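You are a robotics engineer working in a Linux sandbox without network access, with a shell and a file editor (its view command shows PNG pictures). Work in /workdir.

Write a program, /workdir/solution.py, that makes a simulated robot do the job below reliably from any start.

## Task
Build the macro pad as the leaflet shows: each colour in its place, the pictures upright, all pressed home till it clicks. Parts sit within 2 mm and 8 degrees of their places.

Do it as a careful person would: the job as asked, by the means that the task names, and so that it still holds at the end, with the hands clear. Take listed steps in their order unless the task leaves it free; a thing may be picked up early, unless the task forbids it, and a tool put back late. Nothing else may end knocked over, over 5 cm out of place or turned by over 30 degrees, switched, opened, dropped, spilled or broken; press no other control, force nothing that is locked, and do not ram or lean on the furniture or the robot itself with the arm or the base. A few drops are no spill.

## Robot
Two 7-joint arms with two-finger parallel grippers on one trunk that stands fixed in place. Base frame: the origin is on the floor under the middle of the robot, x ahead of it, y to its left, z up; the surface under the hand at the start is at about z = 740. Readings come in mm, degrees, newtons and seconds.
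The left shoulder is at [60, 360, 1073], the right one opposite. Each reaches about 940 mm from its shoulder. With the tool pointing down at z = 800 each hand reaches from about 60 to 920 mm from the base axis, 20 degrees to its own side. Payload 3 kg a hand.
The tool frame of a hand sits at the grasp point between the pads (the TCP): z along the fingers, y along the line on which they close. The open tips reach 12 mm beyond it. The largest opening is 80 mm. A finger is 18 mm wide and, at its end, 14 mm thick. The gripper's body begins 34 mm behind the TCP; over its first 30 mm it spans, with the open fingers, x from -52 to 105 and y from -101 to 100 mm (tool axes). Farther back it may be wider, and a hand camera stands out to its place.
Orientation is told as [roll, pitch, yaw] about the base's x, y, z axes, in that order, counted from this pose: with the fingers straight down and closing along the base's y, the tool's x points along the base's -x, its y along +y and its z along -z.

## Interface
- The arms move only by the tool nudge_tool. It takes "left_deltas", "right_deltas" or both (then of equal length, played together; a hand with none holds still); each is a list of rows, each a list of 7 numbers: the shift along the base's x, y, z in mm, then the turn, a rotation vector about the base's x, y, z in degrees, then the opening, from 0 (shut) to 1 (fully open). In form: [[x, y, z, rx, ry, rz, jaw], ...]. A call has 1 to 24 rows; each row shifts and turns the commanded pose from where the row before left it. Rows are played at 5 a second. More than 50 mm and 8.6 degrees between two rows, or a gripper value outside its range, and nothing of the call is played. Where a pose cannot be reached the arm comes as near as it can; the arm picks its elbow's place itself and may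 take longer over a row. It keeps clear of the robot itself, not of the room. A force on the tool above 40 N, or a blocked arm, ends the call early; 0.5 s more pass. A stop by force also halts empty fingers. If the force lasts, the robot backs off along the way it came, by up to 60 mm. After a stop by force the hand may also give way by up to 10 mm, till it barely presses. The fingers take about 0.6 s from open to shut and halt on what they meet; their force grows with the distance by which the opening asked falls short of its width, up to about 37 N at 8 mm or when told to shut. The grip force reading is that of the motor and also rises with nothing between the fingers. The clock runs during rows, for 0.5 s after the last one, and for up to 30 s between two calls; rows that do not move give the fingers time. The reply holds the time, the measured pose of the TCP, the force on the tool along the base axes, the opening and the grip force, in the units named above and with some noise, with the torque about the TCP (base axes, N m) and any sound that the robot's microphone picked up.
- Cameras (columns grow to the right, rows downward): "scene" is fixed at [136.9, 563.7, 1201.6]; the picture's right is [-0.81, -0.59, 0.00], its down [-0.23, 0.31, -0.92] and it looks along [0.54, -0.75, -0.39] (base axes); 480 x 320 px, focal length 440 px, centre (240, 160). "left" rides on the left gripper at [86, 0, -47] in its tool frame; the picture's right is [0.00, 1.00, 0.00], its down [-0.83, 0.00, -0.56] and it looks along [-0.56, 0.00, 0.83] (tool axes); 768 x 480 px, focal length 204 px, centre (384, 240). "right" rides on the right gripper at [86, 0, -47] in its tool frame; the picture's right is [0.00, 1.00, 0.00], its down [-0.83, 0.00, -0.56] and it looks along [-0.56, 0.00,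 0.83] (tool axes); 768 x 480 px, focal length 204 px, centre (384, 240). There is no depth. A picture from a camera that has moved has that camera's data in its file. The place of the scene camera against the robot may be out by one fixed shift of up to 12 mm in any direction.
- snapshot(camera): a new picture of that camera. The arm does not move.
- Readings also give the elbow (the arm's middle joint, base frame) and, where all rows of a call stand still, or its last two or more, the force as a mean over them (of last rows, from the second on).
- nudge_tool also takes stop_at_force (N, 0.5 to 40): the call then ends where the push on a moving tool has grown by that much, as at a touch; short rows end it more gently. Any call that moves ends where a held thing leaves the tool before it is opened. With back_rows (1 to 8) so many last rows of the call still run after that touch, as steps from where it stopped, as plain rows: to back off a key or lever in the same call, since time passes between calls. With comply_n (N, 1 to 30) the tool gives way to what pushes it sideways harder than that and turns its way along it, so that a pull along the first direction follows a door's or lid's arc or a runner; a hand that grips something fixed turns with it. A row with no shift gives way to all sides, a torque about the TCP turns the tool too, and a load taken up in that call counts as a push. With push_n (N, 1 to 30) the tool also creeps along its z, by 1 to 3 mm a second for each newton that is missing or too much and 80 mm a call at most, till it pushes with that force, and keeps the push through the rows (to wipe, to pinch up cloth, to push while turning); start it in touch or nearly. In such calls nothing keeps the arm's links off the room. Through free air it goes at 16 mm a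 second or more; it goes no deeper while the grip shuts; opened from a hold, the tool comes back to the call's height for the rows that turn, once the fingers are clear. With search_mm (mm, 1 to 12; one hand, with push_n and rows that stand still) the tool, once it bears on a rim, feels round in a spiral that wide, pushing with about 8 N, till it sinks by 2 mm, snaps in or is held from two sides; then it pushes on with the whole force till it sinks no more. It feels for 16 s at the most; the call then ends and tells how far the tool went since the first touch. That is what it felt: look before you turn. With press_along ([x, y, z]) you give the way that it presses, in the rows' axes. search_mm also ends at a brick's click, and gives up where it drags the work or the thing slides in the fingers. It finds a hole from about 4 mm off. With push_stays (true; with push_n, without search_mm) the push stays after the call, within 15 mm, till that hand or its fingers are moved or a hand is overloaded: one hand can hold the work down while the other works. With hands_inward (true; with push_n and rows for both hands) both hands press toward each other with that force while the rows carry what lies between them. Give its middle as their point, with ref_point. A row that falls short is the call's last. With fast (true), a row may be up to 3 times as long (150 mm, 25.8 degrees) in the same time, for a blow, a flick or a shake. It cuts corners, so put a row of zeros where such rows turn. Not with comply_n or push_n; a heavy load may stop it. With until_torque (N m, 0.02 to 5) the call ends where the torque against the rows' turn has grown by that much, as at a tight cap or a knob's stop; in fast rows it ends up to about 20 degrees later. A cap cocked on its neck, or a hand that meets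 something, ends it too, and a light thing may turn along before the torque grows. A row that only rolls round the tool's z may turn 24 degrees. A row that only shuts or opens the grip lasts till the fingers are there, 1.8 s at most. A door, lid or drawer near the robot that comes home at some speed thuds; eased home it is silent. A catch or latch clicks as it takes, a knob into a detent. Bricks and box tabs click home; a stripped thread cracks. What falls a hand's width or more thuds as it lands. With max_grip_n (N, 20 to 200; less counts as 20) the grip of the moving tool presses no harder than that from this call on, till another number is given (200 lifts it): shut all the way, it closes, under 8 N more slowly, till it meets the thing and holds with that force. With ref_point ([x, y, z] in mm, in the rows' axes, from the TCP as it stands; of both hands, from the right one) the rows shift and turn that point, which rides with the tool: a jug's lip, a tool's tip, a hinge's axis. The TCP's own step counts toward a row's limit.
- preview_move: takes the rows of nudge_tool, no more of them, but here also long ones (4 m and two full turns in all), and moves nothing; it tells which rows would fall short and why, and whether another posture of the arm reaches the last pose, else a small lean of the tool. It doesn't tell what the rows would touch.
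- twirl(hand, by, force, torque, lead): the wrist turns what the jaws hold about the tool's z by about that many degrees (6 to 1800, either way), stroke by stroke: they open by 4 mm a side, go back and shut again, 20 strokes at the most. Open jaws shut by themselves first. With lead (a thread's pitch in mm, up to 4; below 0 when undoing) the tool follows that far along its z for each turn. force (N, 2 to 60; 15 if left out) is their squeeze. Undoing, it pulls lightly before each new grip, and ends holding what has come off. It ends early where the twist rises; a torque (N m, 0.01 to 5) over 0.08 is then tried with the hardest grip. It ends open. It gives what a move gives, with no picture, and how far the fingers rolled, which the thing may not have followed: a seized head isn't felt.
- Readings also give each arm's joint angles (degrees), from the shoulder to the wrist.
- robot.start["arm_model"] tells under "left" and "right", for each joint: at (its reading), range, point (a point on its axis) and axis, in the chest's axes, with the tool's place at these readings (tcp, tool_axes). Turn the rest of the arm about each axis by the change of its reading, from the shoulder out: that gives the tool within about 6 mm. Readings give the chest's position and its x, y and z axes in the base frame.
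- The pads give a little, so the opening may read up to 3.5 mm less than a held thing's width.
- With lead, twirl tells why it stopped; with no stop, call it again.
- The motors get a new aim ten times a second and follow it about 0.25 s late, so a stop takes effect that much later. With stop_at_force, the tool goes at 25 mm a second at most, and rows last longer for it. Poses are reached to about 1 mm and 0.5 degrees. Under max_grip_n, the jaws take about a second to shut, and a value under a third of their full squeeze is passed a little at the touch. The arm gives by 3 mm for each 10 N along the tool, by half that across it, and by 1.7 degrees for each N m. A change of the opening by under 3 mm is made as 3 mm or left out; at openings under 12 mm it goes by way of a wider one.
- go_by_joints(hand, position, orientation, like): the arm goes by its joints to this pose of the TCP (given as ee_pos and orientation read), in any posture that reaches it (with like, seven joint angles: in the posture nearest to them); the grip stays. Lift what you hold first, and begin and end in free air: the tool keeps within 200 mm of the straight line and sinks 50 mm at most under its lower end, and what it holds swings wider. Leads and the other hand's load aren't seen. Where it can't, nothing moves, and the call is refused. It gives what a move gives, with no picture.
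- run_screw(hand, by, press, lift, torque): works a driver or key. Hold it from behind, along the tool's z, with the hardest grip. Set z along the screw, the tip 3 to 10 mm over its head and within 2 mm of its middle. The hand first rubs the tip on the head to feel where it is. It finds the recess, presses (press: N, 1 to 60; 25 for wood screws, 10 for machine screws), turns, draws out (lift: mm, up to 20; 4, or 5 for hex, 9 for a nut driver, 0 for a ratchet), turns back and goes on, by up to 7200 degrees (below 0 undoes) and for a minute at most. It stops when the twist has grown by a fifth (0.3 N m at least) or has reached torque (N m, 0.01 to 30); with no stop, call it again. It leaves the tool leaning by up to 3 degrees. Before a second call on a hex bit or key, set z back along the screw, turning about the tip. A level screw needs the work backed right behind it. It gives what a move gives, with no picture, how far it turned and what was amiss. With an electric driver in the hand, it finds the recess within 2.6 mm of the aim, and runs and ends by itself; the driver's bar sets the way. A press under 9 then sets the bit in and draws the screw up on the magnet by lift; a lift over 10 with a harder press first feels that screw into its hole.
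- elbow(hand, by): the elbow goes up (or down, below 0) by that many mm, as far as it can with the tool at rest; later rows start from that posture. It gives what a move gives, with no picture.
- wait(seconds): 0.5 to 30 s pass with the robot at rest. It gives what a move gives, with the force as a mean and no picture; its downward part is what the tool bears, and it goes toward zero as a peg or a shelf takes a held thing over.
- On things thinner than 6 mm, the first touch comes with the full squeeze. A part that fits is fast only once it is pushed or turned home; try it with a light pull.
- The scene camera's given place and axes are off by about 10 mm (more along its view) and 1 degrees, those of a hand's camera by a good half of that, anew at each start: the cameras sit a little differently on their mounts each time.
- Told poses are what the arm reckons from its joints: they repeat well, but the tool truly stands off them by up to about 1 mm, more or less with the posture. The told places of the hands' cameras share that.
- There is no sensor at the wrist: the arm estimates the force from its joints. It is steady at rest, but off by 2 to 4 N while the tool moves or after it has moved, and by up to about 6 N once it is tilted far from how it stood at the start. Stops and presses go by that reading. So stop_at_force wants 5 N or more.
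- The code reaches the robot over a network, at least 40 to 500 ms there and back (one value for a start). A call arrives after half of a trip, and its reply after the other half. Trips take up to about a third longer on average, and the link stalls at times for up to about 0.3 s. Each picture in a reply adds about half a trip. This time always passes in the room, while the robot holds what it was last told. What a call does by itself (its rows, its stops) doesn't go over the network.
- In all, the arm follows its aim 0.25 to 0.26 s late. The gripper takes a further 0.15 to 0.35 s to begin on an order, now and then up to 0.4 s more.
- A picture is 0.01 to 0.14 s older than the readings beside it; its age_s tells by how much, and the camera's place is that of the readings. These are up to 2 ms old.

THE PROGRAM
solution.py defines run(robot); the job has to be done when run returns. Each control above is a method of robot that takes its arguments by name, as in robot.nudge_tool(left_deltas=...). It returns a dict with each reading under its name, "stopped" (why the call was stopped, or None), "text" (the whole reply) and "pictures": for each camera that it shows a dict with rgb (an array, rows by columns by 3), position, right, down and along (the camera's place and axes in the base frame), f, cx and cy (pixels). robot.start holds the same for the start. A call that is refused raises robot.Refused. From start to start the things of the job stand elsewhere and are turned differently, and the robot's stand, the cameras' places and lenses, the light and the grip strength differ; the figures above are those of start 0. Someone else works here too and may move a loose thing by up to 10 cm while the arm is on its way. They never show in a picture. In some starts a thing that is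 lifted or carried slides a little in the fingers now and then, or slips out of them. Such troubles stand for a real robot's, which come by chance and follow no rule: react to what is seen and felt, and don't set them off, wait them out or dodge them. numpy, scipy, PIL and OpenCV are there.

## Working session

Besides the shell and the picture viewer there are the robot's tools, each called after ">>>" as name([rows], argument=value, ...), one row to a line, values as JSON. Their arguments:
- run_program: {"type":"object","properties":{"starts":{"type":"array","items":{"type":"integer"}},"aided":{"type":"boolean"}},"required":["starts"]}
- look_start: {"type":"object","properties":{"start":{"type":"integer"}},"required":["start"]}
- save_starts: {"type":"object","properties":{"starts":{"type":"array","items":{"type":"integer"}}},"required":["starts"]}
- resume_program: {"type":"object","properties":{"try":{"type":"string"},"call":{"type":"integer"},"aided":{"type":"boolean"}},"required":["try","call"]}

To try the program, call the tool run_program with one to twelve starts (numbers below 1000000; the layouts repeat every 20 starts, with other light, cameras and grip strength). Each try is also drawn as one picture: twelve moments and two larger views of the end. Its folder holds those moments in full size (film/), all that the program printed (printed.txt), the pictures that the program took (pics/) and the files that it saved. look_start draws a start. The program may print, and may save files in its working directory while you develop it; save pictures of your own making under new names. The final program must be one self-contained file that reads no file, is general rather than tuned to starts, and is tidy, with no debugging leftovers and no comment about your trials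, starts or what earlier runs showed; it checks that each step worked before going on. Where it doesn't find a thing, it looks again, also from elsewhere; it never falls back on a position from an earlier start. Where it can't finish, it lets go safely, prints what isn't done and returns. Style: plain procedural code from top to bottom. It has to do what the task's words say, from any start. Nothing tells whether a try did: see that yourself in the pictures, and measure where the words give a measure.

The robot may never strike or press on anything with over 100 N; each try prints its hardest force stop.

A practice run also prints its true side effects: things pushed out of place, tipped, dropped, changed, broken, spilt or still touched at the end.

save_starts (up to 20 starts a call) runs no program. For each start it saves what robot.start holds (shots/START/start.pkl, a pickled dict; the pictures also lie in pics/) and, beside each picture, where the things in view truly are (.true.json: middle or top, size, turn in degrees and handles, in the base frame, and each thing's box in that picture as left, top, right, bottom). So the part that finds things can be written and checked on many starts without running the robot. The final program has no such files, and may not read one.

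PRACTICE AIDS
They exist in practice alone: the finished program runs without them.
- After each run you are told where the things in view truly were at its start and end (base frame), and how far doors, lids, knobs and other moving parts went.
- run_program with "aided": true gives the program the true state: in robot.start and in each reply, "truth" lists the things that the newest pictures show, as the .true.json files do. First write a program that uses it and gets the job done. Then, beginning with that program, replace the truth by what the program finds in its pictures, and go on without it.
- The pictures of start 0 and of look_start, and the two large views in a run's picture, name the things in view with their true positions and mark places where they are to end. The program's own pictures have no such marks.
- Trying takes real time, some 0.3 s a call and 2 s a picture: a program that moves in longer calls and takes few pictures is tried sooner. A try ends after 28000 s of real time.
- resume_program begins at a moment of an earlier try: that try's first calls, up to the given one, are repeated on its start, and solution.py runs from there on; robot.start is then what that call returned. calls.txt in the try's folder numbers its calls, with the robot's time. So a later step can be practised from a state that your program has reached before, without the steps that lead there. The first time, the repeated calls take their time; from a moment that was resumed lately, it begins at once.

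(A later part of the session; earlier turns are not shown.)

```bash
cd /workdir && cat src/c_fit.py
```

```text
# ---------------------------------------------------------------- fitting models to pictures

def project(view, points):
    q = (np.asarray(points) - view.pose[:3, 3]) @ view.pose[:3, :3]
    return q[..., :2] / np.maximum(q[..., 2:], 1) * view.focal + view.centre


def colour_bin(rgb):
    r, g, b = np.moveaxis(np.log(np.maximum(rgb, 0) + .06), -1, 0)
    cell = np.stack([(r - g) / .04 + 32, (b - g) / .04 + 40, (r + g + b) / .36 + 22])
    return np.ravel_multi_index(cell.astype(int), (70, 64, 30), mode='clip')


def colour_density(bins):
    counts = np.bincount(bins.ravel(), minlength=70 * 64 * 30).reshape(70, 64, 30)
    return gaussian_filter(np.float32(counts / bins.size), .8, truncate=3).ravel()


@lru_cache(None)
def paint_density(colour):
    """How a paint can look, given changes of saturation, of light and the warm shade near the table."""
    n, paint = 60000, np.log(PALETTE[colour])
    logs = paint + (paint - paint.mean()) * rng.normal(0, .2, (n, 1)) + rng.normal(0, .25, (n, 1))
    logs -= rng.exponential(1, (n, 1)) * (.19, .22, .27)
    return colour_density(colour_bin(np.exp(logs) + rng.normal(0, .01, (n, 3))))


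def window(view, centre, radius):
    """The part of a view that shows a ball around centre, with its edges in eight directions."""
    uv = project(view, centre + radius * unit(lattice(*[(-1, 0, 1)] * 3)))
    size = np.array(view.image.shape[1::-1])
    u0, v0 = np.clip(uv.min(0), 0, size - 8).astype(int)
    u1, v1 = np.clip(uv.max(0), (u0 + 8, v0 + 8), size).astype(int)
    rgb = view.image[v0:v1, u0:u1]
    logs = cv2.GaussianBlur(np.log(rgb + .15), (0, 0), .5)
    du, dv = cv2.Scharr(logs, -1, 1, 0) / 32, cv2.Scharr(logs, -1, 0, 1) / 32
    edges, noise = [], .015 ** 2
    for a in np.float32(np.arange(8) * np.pi / 8):
        across = ((dv * np.cos(a) - du * np.sin(a)) ** 2).mean(2)
        along = ((du * np.cos(a) + dv * np.sin(a)) ** 2).mean(2)
        edges.append(np.log((across + noise) / (1.5 * along + noise)).clip(0) / 2 - .25)
    lens = np.array([[view.focal, 0, view.centre[0] - u0 + 1], [0, view.focal, view.centre[1] - v0 + 1], [0, 0, 1]])
    bins = colour_bin(rgb)
    return SimpleNamespace(eye=view.pose[:3, 3], matrix=lens @ inv(view.pose)[:3], edges=edges, bins=bins,
                           usual=colour_density(bins)[bins] + 2e-5,
                           scale=view.focal / max((centre - view.pose[:3, 3]) @ view.pose[:3, 2], 40))


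def evidence(win, colour):
    """Per pixel, the log odds that it shows this paint. Steel mirrors anything, so nothing counts against it."""
    odds = np.log(.85 * paint_density(colour)[win.bins] / win.usual + .15)
    return np.float32(odds.clip(0, 1) if colour == 'steel' else odds.clip(None, 1.5))


def layers_for(thing, wins, blur):
    """Each window with its edge and colour evidence, blurred by so many mm and stacked into one image."""
    colours = [thing.colour if c in ('body', 'knurl') else c for c in thing.shape.colours]
    stacks = []
    for win in wins:
        layers = win.edges + [evidence(win, c) for c in colours]
        if blur:
            size = 2 * int(blur * win.scale * .7 + .5) + 1
            layers[:8] = [cv2.dilate(a, np.ones((size, size))) for a in layers[:8]]
            layers = [cv2.GaussianBlur(a, (0, 0), blur * win.scale) for a in layers]
        stacks.append((win, np.vstack([np.pad(a, 1) for a in layers])))
    return stacks


def merits(shape, stacks, seeds, poses, count):
    """How well the pictures support each of poses[i], all near seeds[i], judged by count model points."""
    points, total = shape.points[:count], 0
    homogeneous = np.float32(np.c_[points, np.ones(count)].T)
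    for win, stack in stacks:
        eye = np.float32(np.einsum('sji,sj->si', seeds[:, :3, :3], win.eye - seeds[:, :3, 3]))
        weight = shape.weights[direction_bin(eye[:, None] - points), np.arange(count)]
        camera = np.float32(win.matrix @ seeds)
        q, t = camera @ homogeneous, camera[:, :, :3] @ shape.tangents[:count].T
        slant = np.arctan2(t[:, 1] * q[:, 2] - q[:, 1] * t[:, 2], t[:, 0] * q[:, 2] - q[:, 0] * t[:, 2])
        layer = np.where(shape.layers[:count] < 0, np.round(slant * (8 / np.pi)) % 8, shape.layers[:count])
        q = np.float32(win.matrix @ poses) @ homogeneous
        depth, height = np.maximum(q[:, :, 2], 1), win.bins.shape[0] + 2
        u = q[:, :, 0] / depth
        v = np.clip(q[:, :, 1] / depth, 0, height - 1) + np.float32(layer * height)[:, None]
        found = cv2.remap(stack, u.reshape(-1, count), v.reshape(-1, count), cv2.INTER_LINEAR).reshape(u.shape)
        total = total + (found @ weight[:, :, None])[..., 0]
    sunk = TABLE - 1 - poses[..., 2, 3] - (poses[..., 2, :3] @ shape.corners.T).min(-1)
    overturned = np.clip(.5 - poses[..., 2, 2], 0, None)
    return total * 2 / count / len(stacks) - 30 * sunk.clip(0) - 35 * overturned


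def climb(shape, stacks, seeds, spread, rounds, tries, count=1600):
    """Improves all seeds at once by random search with a self-adapting spread; returns the best first."""
    cover = np.tile(np.diag(np.square(spread) + 1e-12), (len(seeds), 1, 1))
    share = np.log(tries // 4 + .5) - np.log(np.arange(1, tries // 4 + 1))
    share /= share.sum()
    for _ in range(rounds):
        steps = rng.normal(size=(len(seeds), tries // 2, 6)) @ np.linalg.cholesky(cover).transpose(0, 2, 1)
        steps = np.concatenate([steps, -steps], 1)
        order = np.argsort(-merits(shape, stacks, seeds, nudged(seeds[:, None], steps), count), 1)
        best = np.take_along_axis(steps, order[:, :tries // 4, None], 1)
        seeds = nudged(seeds, share @ best)
        cover = .4 * cover + .6 * np.einsum('k,ski,skj->sij', share, best, best)
    merit = merits(shape, stacks, seeds, seeds[:, None], count)[:, 0]
    order = np.argsort(-merit)
    return seeds[order], merit[order]


@lru_cache(None)
def attitudes(kind, resting):
    """Orientations to start from: those in which a part lies on a level surface, or all."""
    period = {'switch': 90, 'cap': 360, 'knob': 1}[kind]
    if resting:
        return np.array([turn(yaw=heading) @ turn(pitch=tilt) @ turn(yaw=spin) for tilt in KINDS[kind].rests
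                         for heading in range(0, 360 if tilt % 180 else period, 10)
                         for spin in range(0, period if tilt % 180 else 1, 90)])
    rings = [(tilt, round(20 * np.sin(np.radians(tilt)))) for tilt in range(18, 180, 18)]
    return np.array([turn(yaw=360 * k / n) @ turn(pitch=tilt) @ turn(yaw=spin)
                     for tilt, n in rings for k in range(n) for spin in range(0, period, 18)])


def leaders(poses, n):
    """The first n distinct poses of each band of tilt."""
    bands = {}
    for pose, band in zip(poses, np.digitize(tilt_of(poses), (15, 52, 86, 105, 132))):
        rivals = bands.setdefault(band, [])
        if len(rivals) < n and all(distance(pose, r) > 2 or angle(pose, r) > 14 for r in rivals):
            rivals.append(pose)
    return np.concatenate(list(bands.values()))


def blob_centres(wins, colour, near):
    """For each height over the table, where near that spot the colour shows most; and how strongly."""
    steps = np.arange(-16, 17)
    grid = lattice(TABLE + np.arange(60), near[0] + steps, near[1] + steps, [1])[:, (1, 2, 0, 3)].reshape(60, -1, 4)
    total = 0
    for win in wins:
        blob = cv2.GaussianBlur(evidence(win, colour).clip(0), (0, 0), 5 * win.scale)
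        q = grid @ win.matrix.T
        total = total + cv2.remap(blob, np.float32(q[..., :2] / q[..., 2:] - 1), None, cv2.INTER_LINEAR)
    return grid[np.arange(len(grid)), total.argmax(1), :3], total.max() / len(wins)


def fit_part(part, wins, near):
    """Pose and merit of a small part. A leaning pose must fit clearly better than the best resting one."""
    shape, found = part.shape, []
    centres, _ = blob_centres(wins, part.colour, near)
    coarse, medium, fine = (layers_for(part, wins, blur) for blur in (1, .4, 0))
    for resting in (True, False):
        seeds = attitudes(part.kind, resting)
        heights = np.add.outer(LEVELS - TABLE, -(seeds[:, 2, :3] @ shape.corners.T).min(1))
        seeds = np.tile(seeds, (len(LEVELS), 1, 1))
        seeds[:, :3, 3] = centres[np.int32(heights.ravel() + .5)]
        spread = np.array([1, 1, 1, 0, 0, 5] if resting else [1, 1, 1, 5, 5, 5])
        seeds, _ = climb(shape, coarse, seeds, spread, 0, 4, 160)
        seeds, _ = climb(shape, coarse, leaders(seeds, 24), spread * 1.5, 4, 16, 300)
        seeds, _ = climb(shape, medium, leaders(seeds, 5), spread * .8, 6, 24, 500)
        seeds = leaders(seeds, 1)
        if part.kind == 'cap':
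            seeds = np.concatenate([seeds @ turn(yaw=spin) for spin in (0, 90, 180, 270)])
        seeds, _ = climb(shape, fine, seeds, spread * .5, 5, 32, 800)
        seeds, merit = climb(shape, fine, seeds[:3], spread * .25, 10, 48)
        found.append((seeds[0], merit[0]))
    return found[int(found[1][1] > found[0][1] + 90)]


def fit_flat(thing, views, guesses, lean=0):
    """Pose of a flat thing within some mm of one of the guesses, and the mean strength of its edges there."""
    radius = norm(thing.shape.corners, axis=1).max()
    wins = [window(view, guesses[0][:3, 3], 1.2 * radius) for view in views]
    spread = np.array([1, 1, 1, lean, lean, 75 / radius])
    seeds = np.concatenate([nudged(guess, rng.normal(size=(6, 6)) * spread * 1.5) for guess in guesses])
    for blur, keep in ((1.5, None), (.6, 12), (0, 3)):
        stacks = layers_for(thing, wins, blur)
        seeds, merit = climb(thing.shape, stacks, seeds[:keep], spread * (blur + .25), 10, 24)
    for _, stack in stacks:
        stack.fill(1)
    return seeds[0], merit[0] / max(merits(thing.shape, stacks, seeds[:1], seeds[:1, None], 1600)[0, 0], 1)


def fit_loose_flat(part, views, before):
    """The same for a board or plate that may have fallen, and so may lie elsewhere, reversed or aslant."""
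    fits = [fit_flat(part, views, [level(before, before[2, 3])])]
    if fits[0][1] < 1.1:
        fits.append(find_flat(part, views, before[:3, 3], 190))
        starts = [pose @ turn(yaw=yaw) for pose in (before, fits[1][0]) for yaw in (0, 180)]
        slants = [start @ turn(roll, pitch) for start in starts for roll, pitch in lattice((-12, 0, 12), (-7, 0, 7))]
        pose, strength = fit_flat(part, views, [fit_flat(part, views, slants, 1.5)[0]], 1.5)
        fits.append((pose, .9 * strength))
    return max(fits, key=lambda fit: fit[1])


def flash_vote(view, pose):
    """About 1 if the flash stands as in pose and -1 if on its head: its waist is a little off its middle."""
    x, y = np.meshgrid(np.arange(-56, 57) / 8, np.arange(-56, 57) / 8)
    outline = np.float32(SYMBOLS['flash'])
    depth = np.reshape([cv2.pointPolygonTest(outline, point, True) for point in zip(x.flat, y.flat)], x.shape)
    ink = gaussian_filter(np.clip(depth * 8 + .5, 0, 1), 2.4)
    even, odd = (ink + ink[::-1, ::-1]) / 2, (ink - ink[::-1, ::-1]) / 2
    dy, dx = np.gradient(even, 1 / 8)
    near = np.maximum(depth, depth[::-1, ::-1]) > -1.2
    plane = np.c_[x[near], y[near], np.ones(near.sum())]
    blurs = np.transpose([term[near] for term in (*np.gradient(dx), np.gradient(dy)[0], even * (1 - even))])
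    terms = np.c_[even[near], odd[near], dx[near, None] * plane, dy[near, None] * plane, plane, blurs]
    grey, warp = view.image.mean(2), np.diag([1, 1, KINDS['cap'].top])
    for _ in range(8):
        uv = np.float32(project(view, apply(pose, plane @ warp.T)))
        fit, misfit = lstsq(terms, cv2.remap(grey, uv[None], None, cv2.INTER_CUBIC)[0], rcond=None)[:2]
        if fit[0] < .1:
            return 0
        warp[:2] -= fit[2:8].reshape(2, 3) / fit[0]
    return np.clip(fit[1] / fit[0], -2, 2) if misfit[0] < len(terms) * (.1 * fit[0]) ** 2 else 0


# ---------------------------------------------------------------- views from above

def plane_points(frame, half, step):
    x, y = np.meshgrid(*(np.arange(-h, h + step / 2, step) for h in half))
    return apply(frame, np.dstack([x, y, 0 * x]))


def top_view(view, frame, half, step):
    """A view mapped onto the frame's x-y plane, with a weight that favours steep, unhidden sight."""
    points = plane_points(frame, half, step)
    uv = np.float32(project(view, points))
    steep = unit(view.pose[:3, 3] - points)[..., 2] ** 8
    return (cv2.remap(view.image, uv, None, cv2.INTER_LINEAR, borderMode=cv2.BORDER_REPLICATE),
            np.float32(steep * (cv2.remap(view.free, uv, None, cv2.INTER_LINEAR) > .99)))


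def mosaic(views, frame, half, step):
    layers = [top_view(view, frame, half, step) for view in views]
    total = sum(weight for _, weight in layers)
    image = sum(image * weight[..., None] for image, weight in layers) / (total[..., None] + 1e-12)
    image[total == 0] = np.median(image[total > 0], 0) if total.any() else 1
    return image


def sketch(kind, ground, step):
    """How a flat thing looks from above, with a margin of the ground it lies on."""
    solids, prints = drawing(kind)
    half = np.ceil((np.abs(model(kind).corners[:, :2]).max(0) + 8) / step).astype(int)
    image = np.full((*(8 * half[::-1] + 4), 3), PALETTE[ground], np.float32)
    shapes = [(np.vstack(rings_of(body))[:, :2], body.profile[0][2]) for body in solids]
    for outline, colour in shapes + [(outline, ink) for outline, _, ink in prints]:
        corners = np.int32(np.round((np.array(outline) / step + half) * 4 + 1.5))
        cv2.fillConvexPoly(image, cv2.convexHull(corners), PALETTE[colour])
    return cv2.resize(image, None, fx=.25, fy=.25, interpolation=cv2.INTER_AREA)


def match_from_above(views, template, frame, half, step, headings):
    """The pose within the frame's plane at which the template fits best, and the correlation there."""
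    image = np.log(mosaic(views, frame, (half, half), step) + .15)
    template, middle = np.log(template + .15), (len(image) - 1) / 2
    mix = np.float32(3 * np.eye(3) - 2 / 3)
    image, template = (cv2.GaussianBlur(a @ mix, (0, 0), .8) for a in (image, template))
    best = None, -1
    for heading in headings:
        turned = cv2.warpAffine(image, cv2.getRotationMatrix2D((middle, middle), float(heading), 1), image.shape[:2],
                                borderMode=cv2.BORDER_REPLICATE)
        _, fit, _, corner = cv2.minMaxLoc(cv2.matchTemplate(turned, template, cv2.TM_CCOEFF_NORMED))
        if fit > best[1]:
            at = (corner + (np.array(template.shape[1::-1]) - 1) / 2 - middle) * step
            best = frame @ turn(yaw=heading) @ shift(*at), fit
    return best


def spot_flat(views, kind, around, half):
    """Rough pose of a flat thing that lies any way round near a point, and the correlation there."""
    step, ground = (4, 'wood') if kind == 'mat' else (2, 'grey')
    rough, fine = sketch(kind, ground, step), sketch(kind, ground, step / 2)
    pose, _ = match_from_above(views, rough, shift(*around), half, step, range(0, 360, 6))
    matches = [match_from_above(views, fine, shift(z=z) @ pose, (max(rough.shape) / 2 + 16) * step, step / 2,
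                                np.arange(-12, 12.1, 1)) for z in ((0,) if kind == 'mat' else (-12, 0, 12, 24))]
    return max(matches, key=lambda match: match[1])


def find_flat(thing, views, around, half):
    pose, _ = spot_flat(views, thing.kind, around, half)
    return fit_flat(thing, views, [pose, pose @ turn(yaw=180)])


def find_leaflet(views, mat):
    """Frame on the leaflet's lower edge, y pointing away from the robot: where wood gives way to paper."""
    best, strongest = None, -np.inf
    for heading in range(-110, -69):
        frame = shift(mat[0, 3] + 215, mat[1, 3], TABLE) @ turn(yaw=heading)
        image = np.log(mosaic(views, frame, (400, 84), 2) + .1)
        warmth = image[..., 0] - image[..., 2]
        wood = np.percentile(warmth, 75)
        paper = np.clip((wood - warmth) / .25, 0, 1) * (warmth > wood - .6)
        rise = cv2.blur(paper[6:] - paper[:-6], (211, 3), borderType=cv2.BORDER_CONSTANT)
        row, column = np.unravel_index(rise.argmax(), rise.shape)
        if rise.max() > strongest:
            best, strongest = frame @ shift(2 * column - 400, 2 * row - 78), rise.max()
    return best if strongest > .3 else shift(mat[0, 3] + 170, mat[1, 3], TABLE) @ turn(yaw=-90)


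def oddness(views, mat):
    """Points all over the work area, and how much each differs from its surroundings in all four directions."""
    half = int(mat[0, 3] + 240 - TABLE_EDGE) // 2, 440
    frame = shift(TABLE_EDGE + half[0], mat[1, 3], TABLE + 11)
    total, weights = 0, 1e-4
    for view in views:
        image, weight = top_view(view, frame, half, 2)
        image = cv2.GaussianBlur(np.log(image + .15), (0, 0), .6)
        contrast = np.min([np.median([norm(image - np.roll(image, way * n, axis), axis=2) for n in (10, 14, 18)], 0)
                           for way in (1, -1) for axis in (0, 1)], 0)
        total, weights = total + weight * contrast.clip(0, .6), weights + weight
    return plane_points(frame, half, 2)[10:-10, 10:-10], (total / weights)[10:-10, 10:-10]
```

```bash
cd /workdir && cat src/d_hand.py src/e_look.py
```

```text
# ---------------------------------------------------------------- reach and room for the hands

def shoulder(hand):
    return np.array([60., 360 * SIDE[hand], 1073])


def mid_heading(hand, point):
    """The heading in the middle of the wrist's range at that point."""
    dx, dy = point[:2] - shoulder(hand)[:2]
    return np.degrees(np.arctan2(dy, dx)) - 45 * SIDE[hand]


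def angles(hand, pose):
    roll, pitch, yaw = Rotation.from_matrix((pose @ DOWN)[:3, :3]).as_euler('xyz', degrees=True)
    middle = mid_heading(hand, pose[:3, 3])
    return np.array([roll, pitch, middle + (yaw - middle + 180) % 360 - 180])


def wrist(hand, pose):
    along = pose[:3, 2]
    forearm = unit((pose[:3, 3] - shoulder(hand)) * (1, 1, 0)) - (0, 0, .45)
    return pose[:3, 3] - 207 * along - 88 * unit(forearm - along * (forearm @ along))


def strain(hand, pose):
    """The share of the arm's reach or of the wrist's turn that a pose takes, whichever is greatest."""
    twist = (heading_of(pose) - mid_heading(hand, pose[:3, 3]) + 180) % 360 - 180
    reach = norm(wrist(hand, pose) - shoulder(hand))
    return max(reach / 700, 240 / reach, abs(twist) / 148)


def within_reach(hand, pose):
    inward = unit((shoulder(hand) - pose[:3, 3]) * (1, 1, 0))
    while norm(wrist(hand, pose) - shoulder(hand)) > 695:
        pose = shift(*3 * inward) @ pose
    return pose


@lru_cache(None)
def finger_points(jaw):
    x, share, z = lattice(np.linspace(-9, 9, 5), np.linspace(0, 1, 4), (TIP, 8, 3, -3, -15, -35)).T
    finger = np.c_[x, jaw / 2 + share * np.interp(z, (-35, 8), (26, 14.3)), z]
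    return finger, finger * (1, -1, 1)


def shell_points(lens):
    """Outline of the hand behind its fingers: body, side box, wrist and the camera, whose lens sits at lens."""
    body = lattice((-25, 0, 25), np.linspace(-105, 105, 15), (-32, -70))
    side_box = lattice((-55, -42, -29), (-20, 0, 20), (-43, -65, -88))
    camera = lattice((-15, 0, 14, 29), (-24, -8, 8, 24), (3, -18, -40))
    flange = [(r * np.cos(a), r * np.sin(a), z) for a in np.arange(12) * np.pi / 6 for r, z in ((98, -112), (98, -155))]
    return np.vstack([body, side_box, camera + LENS, camera + lens, flange])


def boxes_of(things):
    return [(thing.pose @ at, half) for thing in things if thing.pose is not None for at, half in thing.shape.boxes]


def leaflet_box(job):
    return [] if job.leaflet is None else [(job.leaflet @ turn(roll=60) @ shift(0, 150, -100), (230, 170, 103))]


def room_of(boxes):
    """Boxes, given by pose and half sizes, in the form that gaps() takes."""
    return np.float32(inv([at for at, _ in boxes])[:, :3]), np.float32([half for _, half in boxes])


def obstacles(job, but=None, brush=0):
    """All that is known to stand around, the small parts made narrower by as much as the hand may brush them."""
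    large, small = (boxes_of(thing for thing in things if thing is not but)
                    for things in ([job.mat, job.base] + job.parts[:2], job.parts[2:]))
    small = [(at, half - (brush, brush, 0)) for at, half in small]
    return room_of([(shift(z=TABLE - 500), (3000, 3000, 500))] + leaflet_box(job) + large + small)


def gaps(room, points):
    """How far each point is outside each box."""
    frames, halves = room
    return (np.abs(frames @ np.float32(np.c_[points, np.ones(len(points))].T)) - halves[:, :, None]).max(1)


def clearance(job, hand, pose, jaw, room, *load):
    """The least gap between the obstacles in room and the hand at this pose, with the points of its load."""
    points = apply(pose, np.vstack([*finger_points(jaw), job.eyes[hand].shell, *load]))
    return gaps(room, np.vstack([points, wrist(hand, pose) - (0, 0, 68)])).min()


def usable(job, hand, pose, jaw, room, gap):
    failed = any(who == hand and distance(pose, at) < near and angle(pose, at) < 8 for who, at, near in job.failures)
    return strain(hand, pose) <= 1 and not failed and clearance(job, hand, pose, jaw, room) >= gap


# ---------------------------------------------------------------- moving the working hand

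def tool(job):
    return shift(*job.reply[job.hand + '_ee_pos']) @ turn(*job.reply[job.hand + '_orientation']) @ DOWN


def opening(job):
    return job.reply[job.hand + '_gripper_width']


def force(job):
    return job.reply[job.hand + '_contact_force'][2]


def between(hand, start, goal, step):
    """Poses from start to goal, one for each row; the wrist turns the way that stays within its range."""
    a, b = angles(hand, start), angles(hand, goal)
    n = int(max(distance(start, goal) / step, np.abs(b - a).sum() / 8.3)) + 1
    return [shift(*at) @ turn(*turns) @ DOWN
            for at, turns in zip(np.linspace(start[:3, 3], goal[:3, 3], n + 1), np.linspace(a, b, n + 1))]


def route(hand, stops, step):
    return stops[:1] + [pose for a, b in zip(stops, stops[1:]) for pose in between(hand, a, b, step)[1:]]


def lose(job, part, last_seen):
    """Notes that a part has to be searched for, and where to begin."""
    job.hints.append(np.r_[last_seen[:2, 3], TABLE + 20])
    part.pose = job.load = None


def move(job, *goals, step=40, rest=2, **options):
    """Takes the tool through the goals and lets it rest for some rows. False if it was stopped."""
    poses, jaw = route(job.hand, [tool(job), *goals], step), job.jaws[job.hand] / 80
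    rows = [[*(b - a)[:3, 3].tolist(), *Rotation.from_matrix((b @ inv(a))[:3, :3]).as_rotvec(True).tolist(), jaw]
            for a, b in zip(poses, poses[1:])] + [[0, 0, 0, 0, 0, 0, jaw]] * rest
    for first in range(0, len(rows), 24):
        job.reply = job.robot.nudge_tool(**{job.hand + '_deltas': rows[first:first + 24]}, **options)
        job.clicked = job.clicked or 'snap' in job.reply['text']
        if job.load is not None and (opening(job) < 1.5 or 'left the tool' in job.reply['text']):
            lose(job, job.load, tool(job))
        if job.reply['stopped']:
            return False
    return True


def set_jaw(job, width):
    job.jaws[job.hand] = width
    move(job, max_grip_n=GRIP)


def glide(job, goal):
    """Goes to the goal straight if that way is free, else over the top and back from the leaflet."""
    start, room, jaw = tool(job), obstacles(job, job.load), job.jaws[job.hand]
    load = [] if job.load is None else [apply(job.held, job.load.shape.points[:200])]
    ways = [[goal]]
    for back, floor in ((0, 0), (0, 80), (0, 95), (0, 125), (50, 125), (100, 150), (160, 180)):
        height = max(start[2, 3], goal[2, 3], TABLE + floor)
        ways.append([shift(-x, 0, height - end[2, 3]) @ end
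                     for end, x in ((start, 0), (start, back), (goal, back), (goal, 0))] + [goal])
    enough = min(12, *(clearance(job, job.hand, end, jaw, room, *load) - .5 for end in (start, goal)))
    best, widest = None, -np.inf
    for way in ways:
        way = [within_reach(job.hand, pose) for pose in route(job.hand, [start] + way, 40)[1:-1]] + [goal]
        gap = min(clearance(job, job.hand, pose, jaw, room, *load) for pose in route(job.hand, [start] + way, 12))
        if gap > widest:
            best, widest = way, gap
        if gap >= enough:
            break
    return move(job, *best, rest=3)


def park(job):
    """Takes the working hand aside, and there unwinds the arm if it has got into a twisted posture."""
    side = SIDE[job.hand]
    glide(job, shift(560, 520 * side, TABLE + 160) @ turn(yaw=-30 * side) @ DOWN)
    if twisted(job):
        with suppress(job.robot.Refused):
            job.reply = job.robot.go_by_joints(hand=job.hand, position=[560, 520 * side, TABLE + 160],
                                               orientation=[0, 0, -30 * side], like=[-18 * side, 15, 0, 122, 0, 43, 0])


def twisted(job):
    return (np.abs(job.reply[job.hand + '_joint angles'][:5:2]) > (115, 90, 164)).any()


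def travel(job, goal):
    """Goes to the goal and tells whether the tool got there; later plans avoid a pose that it could not reach."""
    if job.load is None and twisted(job):
        park(job)
    if not glide(job, goal):
        return False
    if distance(tool(job), goal) < 4 and angle(tool(job), goal) < 2.5:
        return True
    job.failures.append((job.hand, goal, 40))
    return False


def rise(job, height=30):
    move(job, shift(z=4) @ tool(job), step=2, rest=1)
    move(job, shift(z=height - 4) @ tool(job), step=10)


def use(job, hand):
    """Makes hand the working hand; the other one waits out of the way."""
    if hand != job.hand:
        park(job)
        job.hand = hand


# ---------------------------------------------------------------- looking

def picture(job):
    """A view from the working hand, with the pixels that the hand itself leaves free."""
    shot, eye = job.robot.snapshot(camera=job.hand)['pictures'][job.hand], job.eyes[job.hand]
    told = np.eye(4)
    told[:3] = np.c_[shot['right'], shot['down'], shot['along'], shot['position']]
    view = SimpleNamespace(told=told, tool=tool(job), pose=eye.offset @ told @ eye.mount, focal=shot['f'],
                           centre=np.array([shot['cx'], shot['cy']]) - .5, image=np.float32(shot['rgb'] / eye.grey),
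                           free=np.ones(shot['rgb'].shape[:2], np.float32))
    for points in (*finger_points(round(opening(job))), lattice((-26, 26), (-105, 105), (-30, -50))):
        outline = np.int32(project(view, apply(view.tool, points)))
        cv2.fillConvexPoly(view.free, cv2.convexHull(outline), 0)
    view.free = cv2.erode(view.free, np.ones((21, 21)))
    return view


def view_from(job, pose):
    travel(job, pose)
    return picture(job)


def look(job, target, heading, sides=(-40, 40), height=50):
    """Views of a point from sideways shifted places, the hand turned as near to heading as there is room."""
    room = obstacles(job)
    for off in sorted(range(-160, 181, 20), key=abs):
        for up, (pitch, ahead) in product((0, 25), ((0, 55), (0, 25), (15, 55), (30, 55), (-20, 20))):
            poses = [shift(*target) @ turn(yaw=heading + off) @ shift(ahead, side, height + up)
                     @ turn(pitch=pitch) @ DOWN for side in sides]
            if all(usable(job, job.hand, pose, job.jaws[job.hand], room, 8) for pose in poses):
                if distance(tool(job), poses[-1]) < distance(tool(job), poses[0]):
                    poses.reverse()
                return [view_from(job, pose) for pose in poses]
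    return []


def nearer_hand(job, point):
    return min(SIDE, key=lambda hand: norm(point - shoulder(hand)) - 50 * (hand == job.hand))


def find_base(job, x, y):
    """Rough pose of the pad's base, seen from high above a point. False if it does not show."""
    job.base.pose = None
    set_jaw(job, 0)
    view = view_from(job, shift(x, y * SIDE[job.hand], TABLE + 220) @ DOWN)
    pose, fit = spot_flat([view], 'base', (x + 40, 0, TABLE + 20), 330)
    if fit > .42:
        job.base.pose = level(pose, TABLE + 20)
    return fit > .42


def sight_ring(view, near, half, step, sizes):
    """The pixel at which the base's ring shows, or None."""
    image, _ = top_view(view, shift(*near), (half + 20, half + 20), step)
    best, strongest = None, .5
    for size in sizes:
        n = int(15 * size / step)
        radius = np.hypot(*np.mgrid[-n:n + 1, -n:n + 1]) * step
        ring = np.float32(np.clip((1.5 * size - abs(radius - 11.65 * size)) / step + .5, 0, 1))
        _, fit, _, corner = cv2.minMaxLoc(cv2.matchTemplate(image[..., 0] - image[..., 2], ring, cv2.TM_CCOEFF_NORMED))
        if fit > strongest:
            best, strongest = project(view, near + (*((np.add(corner, n) * step) - half - 20), 0)), fit
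    return best


def calibrate(job):
    """Finds how the working hand's camera really sits, from the ring seen under many turns of the hand."""
    hand, side, eye = job.hand, SIDE[job.hand], job.eyes[job.hand]
    ring, views = apply(job.base.pose, (*KNOB_AT, 0)), []
    for twist, pitch, x, y, z in ((45, -15, 20, 0, 132), (45, 0, 20, 45, 62), (45, 0, 60, -45, 62),
                                  (-45, -20, 0, 0, 77), (-45, 0, 80, -45, 57), (-45, 0, 0, 45, 57),
                                  (-45, 30, 40, 0, 82), (-125, 25, 40, 0, 132), (-125, 0, 80, 45, 57),
                                  (-125, 0, 0, -45, 57)):
        attitude = turn(pitch=pitch, yaw=mid_heading(hand, ring) + side * twist) @ DOWN
        views.append(view_from(job, within_reach(hand, shift(*ring) @ attitude @ shift(-x, -side * y, -z))))
    levers = np.vstack([np.c_[view.tool[:3, :3], np.eye(3)[:, :2]] for view in views])
    offset = shift(*-lstsq(levers, np.ravel([(view.told - view.tool)[:3, 3] for view in views]), rcond=None)[0][3:])

    def misses(guess, sightings):
        for view in views:
            view.pose = offset @ view.told @ nudged(np.eye(4), guess[:6])
        return np.ravel([(project(view, guess[6:]) - pixel) * norm(view.pose[:3, 3] - ring) / view.focal
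                         for view, pixel in sightings])

    guess = np.r_[np.zeros(6), ring]
    for half, step, sizes in ((50, .5, 1.07 ** np.arange(-5, 7)), (10, .5, (.93, 1, 1.07)), (1, .1, [1])):
        misses(guess, [])
        sightings = [(view, sight_ring(view, guess[6:], half, step, sizes)) for view in views]
        sightings = [sighting for sighting in sightings if sighting[1] is not None]
        if len(sightings) < 7:
            return False
        guess = least_squares(misses, guess, loss='soft_l1', f_scale=.3, args=(sightings,)).x
    if np.std(misses(guess, sightings)) > .5:
        return False
    eye.offset, eye.mount = offset, nudged(np.eye(4), guess[:6])
    eye.shell = shell_points((inv(views[0].tool) @ views[0].pose)[:3, 3])
    guesses = [shift(*guess[6:]) @ turn(yaw=heading_of(job.base.pose) + off) @ inv(shift(*KNOB_AT))
               for off in range(-15, 16, 5)]
    job.base.pose = level(fit_flat(job.base, views, guesses)[0], TABLE + 20)
    around = mosaic(views, job.base.pose @ shift(z=-12), (100, 60), 2)
    eye.grey = eye.grey * np.median(np.vstack([around[:6], around[-6:]]), (0, 1))
    return True


def locate_pad(job, views):
    """Follows the pad, which creeps on the mat, by its uppermost layer; all that is home goes with it."""
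    if not views:
        return False
    layer = [job.base] + [part for part in job.parts[:2] if part.home]
    pose, strength = fit_flat(layer[-1], views, [layer[-1].pose])
    enough = .6 - .02 * sum(part.home for part in job.parts)
    if strength < enough + .2:
        spotted, other = find_flat(layer[-1], views, layer[-1].pose[:3, 3], 190)
        pose, strength = (spotted, other) if other > 1.1 * strength else (pose, strength)
    if strength < enough:
        return False
    job.base.pose = level(pose, TABLE + 20)
    for part in job.parts:
        if part.home:
            part.pose = job.base.pose @ part.place
    return True


def recognise(job, views, near):
    """Which loose small part lies near a point: (merit, part, pose), or None."""
    wins = [window(view, near, 38) for view in views]
    loose = [part for part in job.parts[2:] if not part.home]
    shows = {colour: blob_centres(wins, colour, near)[1] for colour in {part.colour for part in loose}}
    colours = [colour for colour in sorted(shows, key=shows.get)[-3:] if shows[colour] > .15]
    fits = [(part, *fit_part(part, wins, near)) for part in loose if part.colour in colours]
    taken = room_of(boxes_of([job.mat, job.base]) + [(part.pose, (3, 3, 3)) for part in job.parts[2:] if part.home])
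    fits = [(merit, part, pose) for part, pose, merit in fits
            if merit > 250 and norm(pose[:2, 3] - near[:2]) < 22 and gaps(taken, [pose[:3, 3]]).min() > 2]
    return max(fits, key=lambda fit: fit[0], default=None)


def survey(job, thorough):
    """Looks the whole work area over and finds the parts whose whereabouts are not known."""
    views, middle = [], job.base.pose[:2, 3] + rng.uniform(-12, 12, 2) * (job.mat.pose is not None)
    for hand in sorted(SIDE, key=lambda hand: hand != job.hand):
        use(job, hand)
        set_jaw(job, 0)
        for dx, dy in ((-190, 255), (-90, 255), (-190, 75), (-90, 75), (10, 255), (10, 75), (110, 255), (110, 75)):
            lens = np.r_[middle + (dx, SIDE[hand] * dy), TABLE + 185]
            twist = 45 if norm((lens - shoulder(hand))[:2]) < 600 else -125
            pose = shift(*lens) @ turn(pitch=24, yaw=mid_heading(hand, lens) + twist * SIDE[hand]) @ DOWN @ shift(*-LENS)
            views.append(view_from(job, within_reach(hand, pose)))
    if job.mat.pose is None:
        job.mat.pose = level(find_flat(job.mat, views[1::2], (*middle, TABLE + 8), 400)[0], TABLE + 8)
        job.leaflet = find_leaflet(views, job.mat.pose)
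    for part in job.parts[:2]:
        if part.pose is None:
            part.pose, _ = find_flat(part, views, (*job.mat.pose[:2, 3], TABLE + 23), 420)
    identify(job, *oddness(views, job.mat.pose), thorough)


def remoteness(job, at):
    """Ranks the places to search: near where a part was lost, or else near the mat and the working hand."""
    if job.hints:
        return min(norm(at - hint) for hint in job.hints)
    off_mat = gaps(room_of(boxes_of([job.mat])), [at]).min()
    return norm(at[:2] - tool(job)[:2, 3]) + 10 * max(off_mat - 60, 0) + 100 * (nearer_hand(job, at) != job.hand)


def trust(job, points):
    """How much an odd spot counts at each point: less where there is a fitting or a look has found nothing."""
    raised = points.reshape(-1, 3) + (0, 0, 7)
    fixed, flats, leaflet = (gaps(room_of(boxes), raised).min(0).reshape(points.shape[:2])
                             for boxes in (boxes_of([job.mat, job.base]), boxes_of(job.parts[:2]), leaflet_box(job)))
    explained = (fixed < 6) | (flats < 12) | (leaflet < 22)
    for at in job.blanks:
        explained |= norm(points[..., :2] - at[:2], axis=2) < 15
    return np.where((leaflet < 12) | (flats < 7), 0, np.where(explained, 1 / 3, 1))


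def suspects(job, points, contrast):
    """Places for close looks: the clear spots that nothing explains, the top of the pad, and last faint spots.
    With each comes whether any clear spot is left."""
    weight, seen, faint = trust(job, points), [], 0
    cells = list(apply(job.base.pose, lattice(range(-60, 61, 30), (-15, 15), [15])))
    while faint < 10 and len(seen) < 60:
        for at in seen + [part.pose[:3, 3] for part in job.parts[2:] if part.pose is not None]:
            contrast = contrast * (norm(points[..., :2] - at[:2], axis=2) > 15)
        rest = gaussian_filter(contrast, 2.2) * weight
        clear = list(points[(rest == maximum_filter(rest, 13)) & (rest > .22)])
        ranks = [remoteness(job, at) for at in clear]
        ranks += [remoteness(job, at) + (60 if job.hints else 1e4) for at in cells]
        if ranks:
            first = np.argmin(ranks)
            seen.append(clear[first] if first < len(clear) else cells.pop(first - len(clear)))
        else:
            seen.append(points.reshape(-1, 3)[rest.argmax()])
            faint += 1
        yield seen[-1], len(clear) > 0


def identify(job, points, contrast, thorough):
    """Forgets the loose parts that no longer show where they were, then takes close looks until all are known."""
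    loose = [part for part in job.parts[2:] if not part.home]
    smooth = gaussian_filter(contrast, 2.2)
    for part in loose:
        if part.pose is not None and not (smooth[norm(points[..., :2] - part.pose[:2, 3], axis=2) < 6] > .06).any():
            lose(job, part, part.pose)
    best = {part.name: 0 if part.pose is None else np.inf for part in loose}
    for spot, clear_left in suspects(job, points, contrast):
        if all(merit > 330 * clear_left for merit in best.values()) or not (clear_left or thorough):
            break
        use(job, nearer_hand(job, spot))
        views = look(job, spot, 180 + thorough * rng.uniform(-60, 60))
        found = views and recognise(job, views, spot)
        if not found:
            job.blanks.append(spot)
        elif found[0] > best[found[1].name]:
            best[found[1].name], part, part.pose = found
            part.legible = part.symbol != 'flash'
    job.hints = []


def examine(job, part, heading):
    """Takes a close look at where the part is thought to be and corrects its pose. False if it is not there."""
    before, near = part.pose, part.pose[:3, 3]
    flat = part.kind in FLAT
    views = look(job, near, heading, height=62 if flat else 50)
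    if not views or (on_place(job, part) and not flat and not locate_pad(job, views)):
        return False
    if flat:
        part.pose, strength = fit_loose_flat(part, views, before)
        return strength > .6
    pose, merit = fit_part(part, [window(view, near, 38) for view in views], near)
    if merit < 150 or distance(pose, before) > 3:
        found = recognise(job, views, near)
        if not found or found[1] is not part:
            return False
        pose = found[2]
    if part.symbol == 'flash':
        pose = min(pose, pose @ turn(yaw=180), key=lambda option: angle(option, before))
        part.legible = part.legible and angle(pose, before) < 30 and distance(pose, before) < 8
    part.pose = pose
    return True


def read_flash(job, part):
    """Settles which way up the flash is by the votes of several close views."""
    votes = 0
    for round_, heading in enumerate(heading_of(tool(job)) + np.array([0, 20, -20, 40, -40, 60])):
        views = look(job, part.pose[:3, 3], heading, sides=(-22, 0, 22), height=32)
        votes += sum(flash_vote(view, part.pose) for view in views)
        if round_ and abs(votes) > 4.5:
            break
    part.pose = part.pose @ turn(yaw=180 * (votes < 0))
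    part.legible = abs(votes) > 2
```

```bash
cd /workdir && cat src/f_plan.py src/g_work.py
```

```text
# ---------------------------------------------------------------- planning grips

def on_place(job, part):
    """Whether the part sits on its place well enough to be pressed home."""
    off = inv(job.base.pose @ part.place) @ part.pose
    twist = tilt_of(off) if part.kind == 'knob' else min(angle(off, turn(yaw=a)) for a in KINDS[part.kind].same)
    return norm(off[:2, 3]) < 2 and abs(off[2, 3]) < 3.5 and twist < (2.5 if part.kind in FLAT else 9)


def grip_pose(kind, spin, depth, slide):
    """The tool's pose in the frame of an upright part that it holds."""
    return turn(yaw=spin) @ shift(slide, 0, KINDS[kind].waist - depth + TIP) @ DOWN


def squared(part, pose):
    """The pose, for the round knob spun so that one pair of grips is level."""
    if part.kind != 'knob' or tilt_of(pose) % 180 < 1:
        return pose
    return pose @ turn(yaw=np.degrees(np.arctan2(pose[2, 1], pose[2, 0])))


def approach(pick):
    """The steepest direction in which the open fingers come off what lies between them."""
    across = pick[:3, 1]
    return unit((0, 0, 1) - across * across[2])


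def jaw_for(job, hand, width, pick, room):
    """The widest useful opening with which the hand gets to pick, or None."""
    best = None
    for jaw in (width + 4, width + 7, width + 10):
        if not all(usable(job, hand, shift(*approach(pick) * back) @ pick, jaw, room, 1.3) for back in (0, 8, 30)):
            break
        best = jaw
    return best


def grips(part):
    """Grips on the upright part as (spin, depth, slide, width): the usual ones, then those for a tight place.
    A board that lies flat on the ground is taken by its encoder; keys between neighbours by two corners."""
    kind = KINDS[part.kind]
    if part.kind in FLAT:
        encoder = [(0, -2.6, KNOB_AT[0], 12), (180, -2.6, -KNOB_AT[0], 12)] * (part.kind == 'board')
        return [list(product(kind.spins, kind.depths, (0, -25, 25), [kind.width])) + encoder]
    return [product(kind.spins, kind.depths, [0], [kind.width]),
            product(np.add(kind.spins, 45), kind.depths, (-4, 4), [1.38 * kind.width])]


def seatings(job, part):
    """The ways in which a hand has room to hold the part on its place."""
    room = obstacles(job, part)
    target = job.base.pose @ part.place @ shift(z=KINDS[part.kind].proud - .5)
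    for choice in grips(part):
        ways = [SimpleNamespace(hand=hand, spin=spin, depth=depth, slide=slide, width=width,
                                pose=target @ grip_pose(part.kind, spin, depth, slide))
                for hand, (spin, depth, slide, width) in product(SIDE, choice)]
        ways = [way for way in ways if usable(job, way.hand, way.pose, way.width + 5, room, .8)]
        if ways:
            return ways
    return []


def plan_direct(job, part, pose, ways):
    """The best square grip on the part, lying at pose, with which it can go straight to its place; or None."""
    kind, room = KINDS[part.kind], obstacles(job, part)
    resting = kind.rests[:2] if part.kind == 'switch' else (0,)
    if part.kind not in FLAT and not any(abs(tilt_of(pose) - tilt) < 1 for tilt in resting):
        return None
    options = []
    for way, same in product(ways, kind.same):
        pick = pose @ grip_pose(part.kind, way.spin + same, way.depth, way.slide)
        twist = abs(angles(way.hand, pick) - angles(way.hand, way.pose))[2]
        effort = sum(max(strain(way.hand, at) - .9, 0) for at in (pick, way.pose))
        if abs(pick[2, 1]) < .2 or part.kind in FLAT:
            cost = abs(way.slide) / 10 - way.depth + 20 * effort + twist / 90 + 1.5 * (way.hand != job.hand)
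            options.append((cost, pick, way))
    plans = []
    for cost, pick, way in sorted(options, key=lambda option: option[0]):
        if plans and cost > plans[0].cost:
            break
        jaw = jaw_for(job, way.hand, way.width, pick, room)
        if jaw:
            plans.append(SimpleNamespace(hand=way.hand, pick=pick, jaw=jaw, held=inv(pick) @ pose, way=way, pitch=0,
                                         cost=cost + (way.width + 10 - jaw) / 3))
            plans.sort(key=lambda plan: plan.cost)
    return plans[0] if plans else None


def free_patch(job, part):
    """A bare place on the table in front of the mat, between the two arms."""
    others = [other.pose[:2, 3] for other in job.parts if other is not part and other.pose is not None]
    places = lattice(job.mat.pose[0, 3] - (175, 205), range(-160, 161, 20))
    return min(places, key=lambda at: abs(at[1]) - at[0] - 10 * min([90] + [norm(at - xy) for xy in others]))


def on_table(part, pose, patch):
    lowest = (part.shape.corners @ pose[2, :3]).min()
    return shift(*np.r_[patch, TABLE - lowest] - pose[:3, 3]) @ pose


def settled(kind, tilts):
    """The tilts at which a part comes to rest when it is set down at these."""
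    rests = np.array(KINDS[kind].rests)
    return rests[np.abs(np.subtract.outer(tilts, rests)).argmin(-1)]


def set_downs(job, hand, part, held, pitch, width, gap):
    """Tool poses that put the held part on the free patch: (pose, the part's pose at rest, how far it falls)."""
    room, patch = obstacles(job, part), free_patch(job, part)
    for off in sorted(range(-140, 141, 20), key=abs):
        put = on_table(part, turn(pitch=pitch, yaw=mid_heading(hand, patch) + off) @ DOWN @ held, patch)
        topple = unit(np.cross((0, 0, 1), put[:3, 2])) * (settled(part.kind, tilt_of(put)) - tilt_of(put))
        for fall in (0, 1, 2, 3.5):
            pose = shift(z=fall - 1) @ put @ inv(held)
            if usable(job, hand, pose, width + 8, room, gap):
                yield pose, on_table(part, nudged(put, np.r_[0, 0, 0, topple]), patch), fall
                break


def grip_lines(part, pose):
    """Lines on which the fingers can close on the part: middle, direction, width, and a penalty for corners."""
    kind, corners = KINDS[part.kind], apply(pose, part.shape.corners)
    waist = apply(pose, (0, 0, kind.waist))
    lines = [(waist, (pose @ turn(yaw=spin))[:3, 1], kind.width, 0) for spin in kind.spins]
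    for heading in range(0, 360, 15):
        across = turn(yaw=heading)[:3, 1]
        extent = (corners - waist) @ across
        lines.append((waist + across * (extent.max() + extent.min()) / 2, across, np.ptp(extent), 30 + np.ptp(extent)))
    return [line for line in lines if abs(line[1][2]) < .59]


def pinched(part, held):
    """How wide the part is where it lies between the pads."""
    x, y, z = apply(held, part.shape.points[:600]).T
    return np.ptp(np.r_[0, y[(np.abs(x) < 8) & (z < TIP - 1)]])


def plan_aside(job, part, brush=0):
    """A grip from which the part can be set down on the free patch as nearly upright as can be; or None.
    With brush, the fingers may graze the neighbours by so much and pinch the part at its rim."""
    kind, room, pose = KINDS[part.kind], obstacles(job, part, brush), squared(part, part.pose)
    pitches = np.arange(-30, 49, 3)
    turned = np.array([turn(pitch=pitch) @ DOWN for pitch in pitches])
    spots = lattice(range(-8, 9, 4), range(-4, 3, 2)) if brush else lattice((0, -4, 4), kind.depths)
    steps = [(shift(slide, 0, depth - TIP), abs(slide) - .6 * depth - 3 * min(depth, 0)) for slide, depth in spots]
    options = []
    for (middle, across, width, penalty), k in product(grip_lines(part, pose), range(0, len(pitches), 2)):
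        slope, heading = np.degrees([np.arcsin(across[2]), np.arctan2(-across[0], across[1])])
        exact, pick = (shift(*middle) @ turn(roll=roll, yaw=heading) @ turned[k]
                       for roll in (slope, np.clip(slope, -20, 20)))
        tilts = tilt_of(turned @ inv(exact) @ pose)
        rests = settled(part.kind, tilts)
        regrips = np.ceil((rests - RIGHTS_ITSELF) / 60).clip(0)
        costs = 25 * regrips + .1 * rests + np.abs(tilts - rests) * np.where(tilts < RIGHTS_ITSELF, .25, 1.5)
        costs += penalty + .03 * (np.abs(pitches) + abs(pitches[k])) + .1 * abs(slope)
        for step, cost in steps:
            cost += 20 * (width - pinched(part, inv(pick @ step) @ pose)) if brush else 0
            options += [(costs + cost + (hand != job.hand), hand, width, exact @ step, pick @ step) for hand in SIDE]
    best = None
    for costs, hand, width, exact, pick in sorted(options, key=lambda option: option[0].min()):
        if best and costs.min() > best.cost - 1:
            break
        jaw, held = jaw_for(job, hand, width, pick, room), inv(exact) @ pose
        for k in np.argsort(costs)[:12] if jaw else []:
            if best and costs[k] >= best.cost:
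                break
            _, _, fall = next(set_downs(job, hand, part, held, pitches[k], width, .8), (None, None, np.inf))
            if costs[k] + 4 * fall < (best.cost if best else np.inf):
                best = SimpleNamespace(hand=hand, pick=pick, jaw=jaw, held=held, way=None, pitch=pitches[k],
                                       cost=costs[k] + 4 * fall)
    return best


def plan_for(job, part):
    plan = plan_direct(job, part, part.pose, seatings(job, part))
    for brush in () if part.kind in FLAT else (0, 1.5, 3):
        plan = plan or plan_aside(job, part, brush)
    return plan


# ---------------------------------------------------------------- handling the parts

def firm(job):
    """Whether the part is still between the fingers as it was taken."""
    return job.load is not None and abs(opening(job) - job.grip) < 1.5


def let_go(job, pose, play):
    """Opens the fingers a little; the part, if still held, is then expected at pose."""
    if job.load is not None:
        job.load.pose, job.load = pose, None
        set_jaw(job, min(round(opening(job) + play), 80))


def take(job, part, plan):
    """Grips and lifts the part. A grip that fails is not planned again; a second one calls for a new survey."""
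    above, near = (shift(*approach(plan.pick) * back) @ plan.pick for back in (30, 8))
    job.jaws[job.hand] = plan.jaw
    if not travel(job, above):
        return
    if move(job, near, step=4, stop_at_force=8) and move(job, plan.pick, step=3, stop_at_force=8):
        error = (inv(tool(job)) @ plan.pick)[:3, 3]
        set_jaw(job, 0)
        if abs(opening(job) + .7 - plan.way.width) < 3 if plan.way else opening(job) > 6:
            job.load, job.grip, job.held = part, opening(job), shift(*error * (1, 0, 1)) @ plan.held
            rise(job, 32)
            return
        set_jaw(job, plan.jaw)
    if part.kind not in FLAT:
        if sum(distance(at, plan.pick) < 20 for _, at, _ in job.failures) == 1:
            lose(job, part, part.pose)
        job.failures.append((job.hand, plan.pick, 6))
    move(job, above, step=6)


def set_aside(job, part, pitch):
    """Puts the held part on the free patch, if possible turned so that it can go straight to its place."""
    ways, patch = seatings(job, part), free_patch(job, part)
    options = next(filter(None, (list(set_downs(job, job.hand, part, job.held, option, opening(job), .7))
                                 for option in (pitch, pitch - 3, pitch - 6, 0, 15, -15, 30, -30))), [])
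    costs = [getattr(plan_direct(job, part, lying, ways), 'cost', 20) + 4 * fall for _, lying, fall in options]
    options = [options[k][:2] for k in np.argsort(costs, kind='stable')]
    plain = shift(*patch, TABLE + TIP + 2) @ turn(yaw=mid_heading(job.hand, patch)) @ DOWN
    for pose, lying in options[:3] + [(plain, on_table(part, plain @ job.held, patch))]:
        if travel(job, shift(z=30) @ pose) or job.load is None:
            break
    if job.load is not None and move(job, shift(z=6) @ pose, step=4, stop_at_force=7):
        move(job, pose, step=1, stop_at_force=7)
    let_go(job, lying, 8)
    rise(job)


def put_back(job, part, plan):
    """Lays the held board or plate on its rails again or, if they are out of reach, where it was taken."""
    goal = part.stock @ inv(job.held)
    goal = goal if strain(job.hand, goal) <= 1 else plan.pick
    travel(job, shift(z=30) @ goal)
    if job.load is not None:
        move(job, shift(z=-1.5) @ goal, step=2, stop_at_force=7)
        let_go(job, goal @ job.held, 8)
        rise(job)


def put_in_place(job, part, plan):
    """Lowers the held part onto its place and lets go if it sinks as it should."""
    kind, way = KINDS[part.kind], plan.way
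    target = job.base.pose @ part.place @ shift(z=kind.proud)
    goal = target @ grip_pose(part.kind, way.spin, way.depth, way.slide) @ plan.held @ inv(job.held)
    if not (travel(job, shift(z=30) @ goal) and firm(job)):
        return
    job.clicked = False
    if move(job, shift(z=15) @ goal, step=4, stop_at_force=7) and firm(job):
        move(job, shift(z=-.6) @ goal, step=2, stop_at_force=kind.lead_in)
    if firm(job) and tool(job)[2, 3] < goal[2, 3] + 2:
        let_go(job, job.base.pose @ part.place, 5.5)
    rise(job, 35)


def handle(job, part, plan):
    """Carries out a plan; the part ends on its place, on the free patch, where it was, or where it fell."""
    flat, target = part.kind in FLAT, (job.base.pose @ part.place)[:3, 3]
    if plan.way and not (flat and distance(part.pose, job.base.pose) < 90):
        if not locate_pad(job, look(job, target, heading_of(plan.way.pose), height=62 if flat else 50)):
            return
    take(job, part, plan)
    if plan.way and firm(job):
        put_in_place(job, part, plan)
    if job.load is not None and flat:
        put_back(job, part, plan)
    elif job.load is not None:
        set_aside(job, part, plan.pitch)


def press(job, part):
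    """Presses the part with the shut finger tips. True if it clicked or, for the board, lies all the way down."""
    kind = KINDS[part.kind]
    top = apply(job.base.pose @ part.place, (0, 0, kind.top + TIP))
    goal = shift(*top) @ turn(yaw=heading_of(tool(job))) @ DOWN
    # Under load the arm gives way upward and away from its shoulder, so the push leans against both.
    push = 1.7 * (.45 * unit((shoulder(job.hand) - top) * (1, 1, 0)) - (0, 0, 1))
    set_jaw(job, 0)
    travel(job, shift(z=25) @ goal)
    move(job, shift(z=7) @ goal, step=4, stop_at_force=8)
    limit, pushes = force(job) + (31 if kind.proud else 12), 0
    steady = move(job, goal, step=2, stop_at_force=15)
    while steady and not job.clicked and force(job) < limit and pushes < 12:
        more = 1 if pushes else 2
        steady, pushes = move(job, shift(*push * more) @ tool(job), step=1.5), pushes + more
    home = job.clicked if kind.proud else abs(tool(job)[2, 3] - top[2]) < 2
    move(job, shift(*-push * pushes * steady) @ tool(job), step=2, rest=0)
    rise(job, 25)
    return home


def install(job, part):
    """Looks and acts in turn until the part has clicked home. False if that does not come about."""
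    job.clicked, surveys = False, 0
    for _ in range(40):
        if part.pose is None:
            if surveys == 5:
                break
            surveys += 1
            survey(job, thorough=True)
            continue
        surveys = 0
        plan = None if on_place(job, part) else plan_for(job, part)
        use(job, plan.hand if plan else job.hand if on_place(job, part) else nearer_hand(job, part.pose[:3, 3]))
        heading = heading_of(plan.pick if plan else tool(job))
        across = heading + np.copysign(90, mid_heading(job.hand, part.pose[:3, 3]) - heading)
        if not (examine(job, part, heading) or examine(job, part, across)):
            lose(job, part, part.pose)
        elif on_place(job, part):
            if press(job, part):
                part.home, part.pose = True, job.base.pose @ part.place
                return True
        elif not part.legible and tilt_of(part.pose) < 1:
            read_flash(job, part)
        elif plan := plan_for(job, part):
            use(job, plan.hand)
            handle(job, part, plan)
        else:
            job.failures = []
    return False


def prepare(job):
    """Calibrates both hand cameras and finds the kit. False if the pad's base is nowhere to be seen."""
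    for hand in ('right', 'left'):
        use(job, hand)
        if job.base.pose is not None and calibrate(job):
            continue
        if not any(find_base(job, x, y) and calibrate(job) for x, y in LOOKOUTS):
            return False
    for thorough in (False, True):
        if any(part.pose is None for part in job.parts):
            survey(job, thorough)
    for part in job.parts[:2]:
        part.stock = part.pose
    return True


def withdraw(job):
    """Sets down whatever is still held and takes the working hand clear."""
    if job.load is not None:
        move(job, shift(z=TABLE + TIP + 2 - tool(job)[2, 3]) @ tool(job), step=4, stop_at_force=7)
        let_go(job, None, 8)
        rise(job)
    park(job)


def new_job(robot):
    eyes = {hand: SimpleNamespace(offset=np.eye(4), mount=np.eye(4), grey=np.full(3, 128.),
                                  shell=shell_points(LENS)) for hand in SIDE}
    return SimpleNamespace(robot=robot, reply=robot.start, hand='left', jaws={hand: 0 for hand in SIDE}, eyes=eyes,
                           load=None, grip=0, held=None, clicked=False, failures=[], hints=[], blanks=[],
                           leaflet=None, mat=new_thing('mat', 'mat'), base=new_thing('base', 'base'),
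                           parts=list_parts())


def run(robot):
    job = new_job(robot)
    try:
        if prepare(job):
            for part in job.parts:
                if not part.home and not install(job, part):
                    break
    except robot.Refused as refusal:
        print('The robot refused a move:', refusal)
    withdraw(job)
    missing = [part.name for part in job.parts if not part.home]
    print('Not done: ' + ', '.join(missing) if missing else 'The macro pad is built, with every part pressed home.')
```

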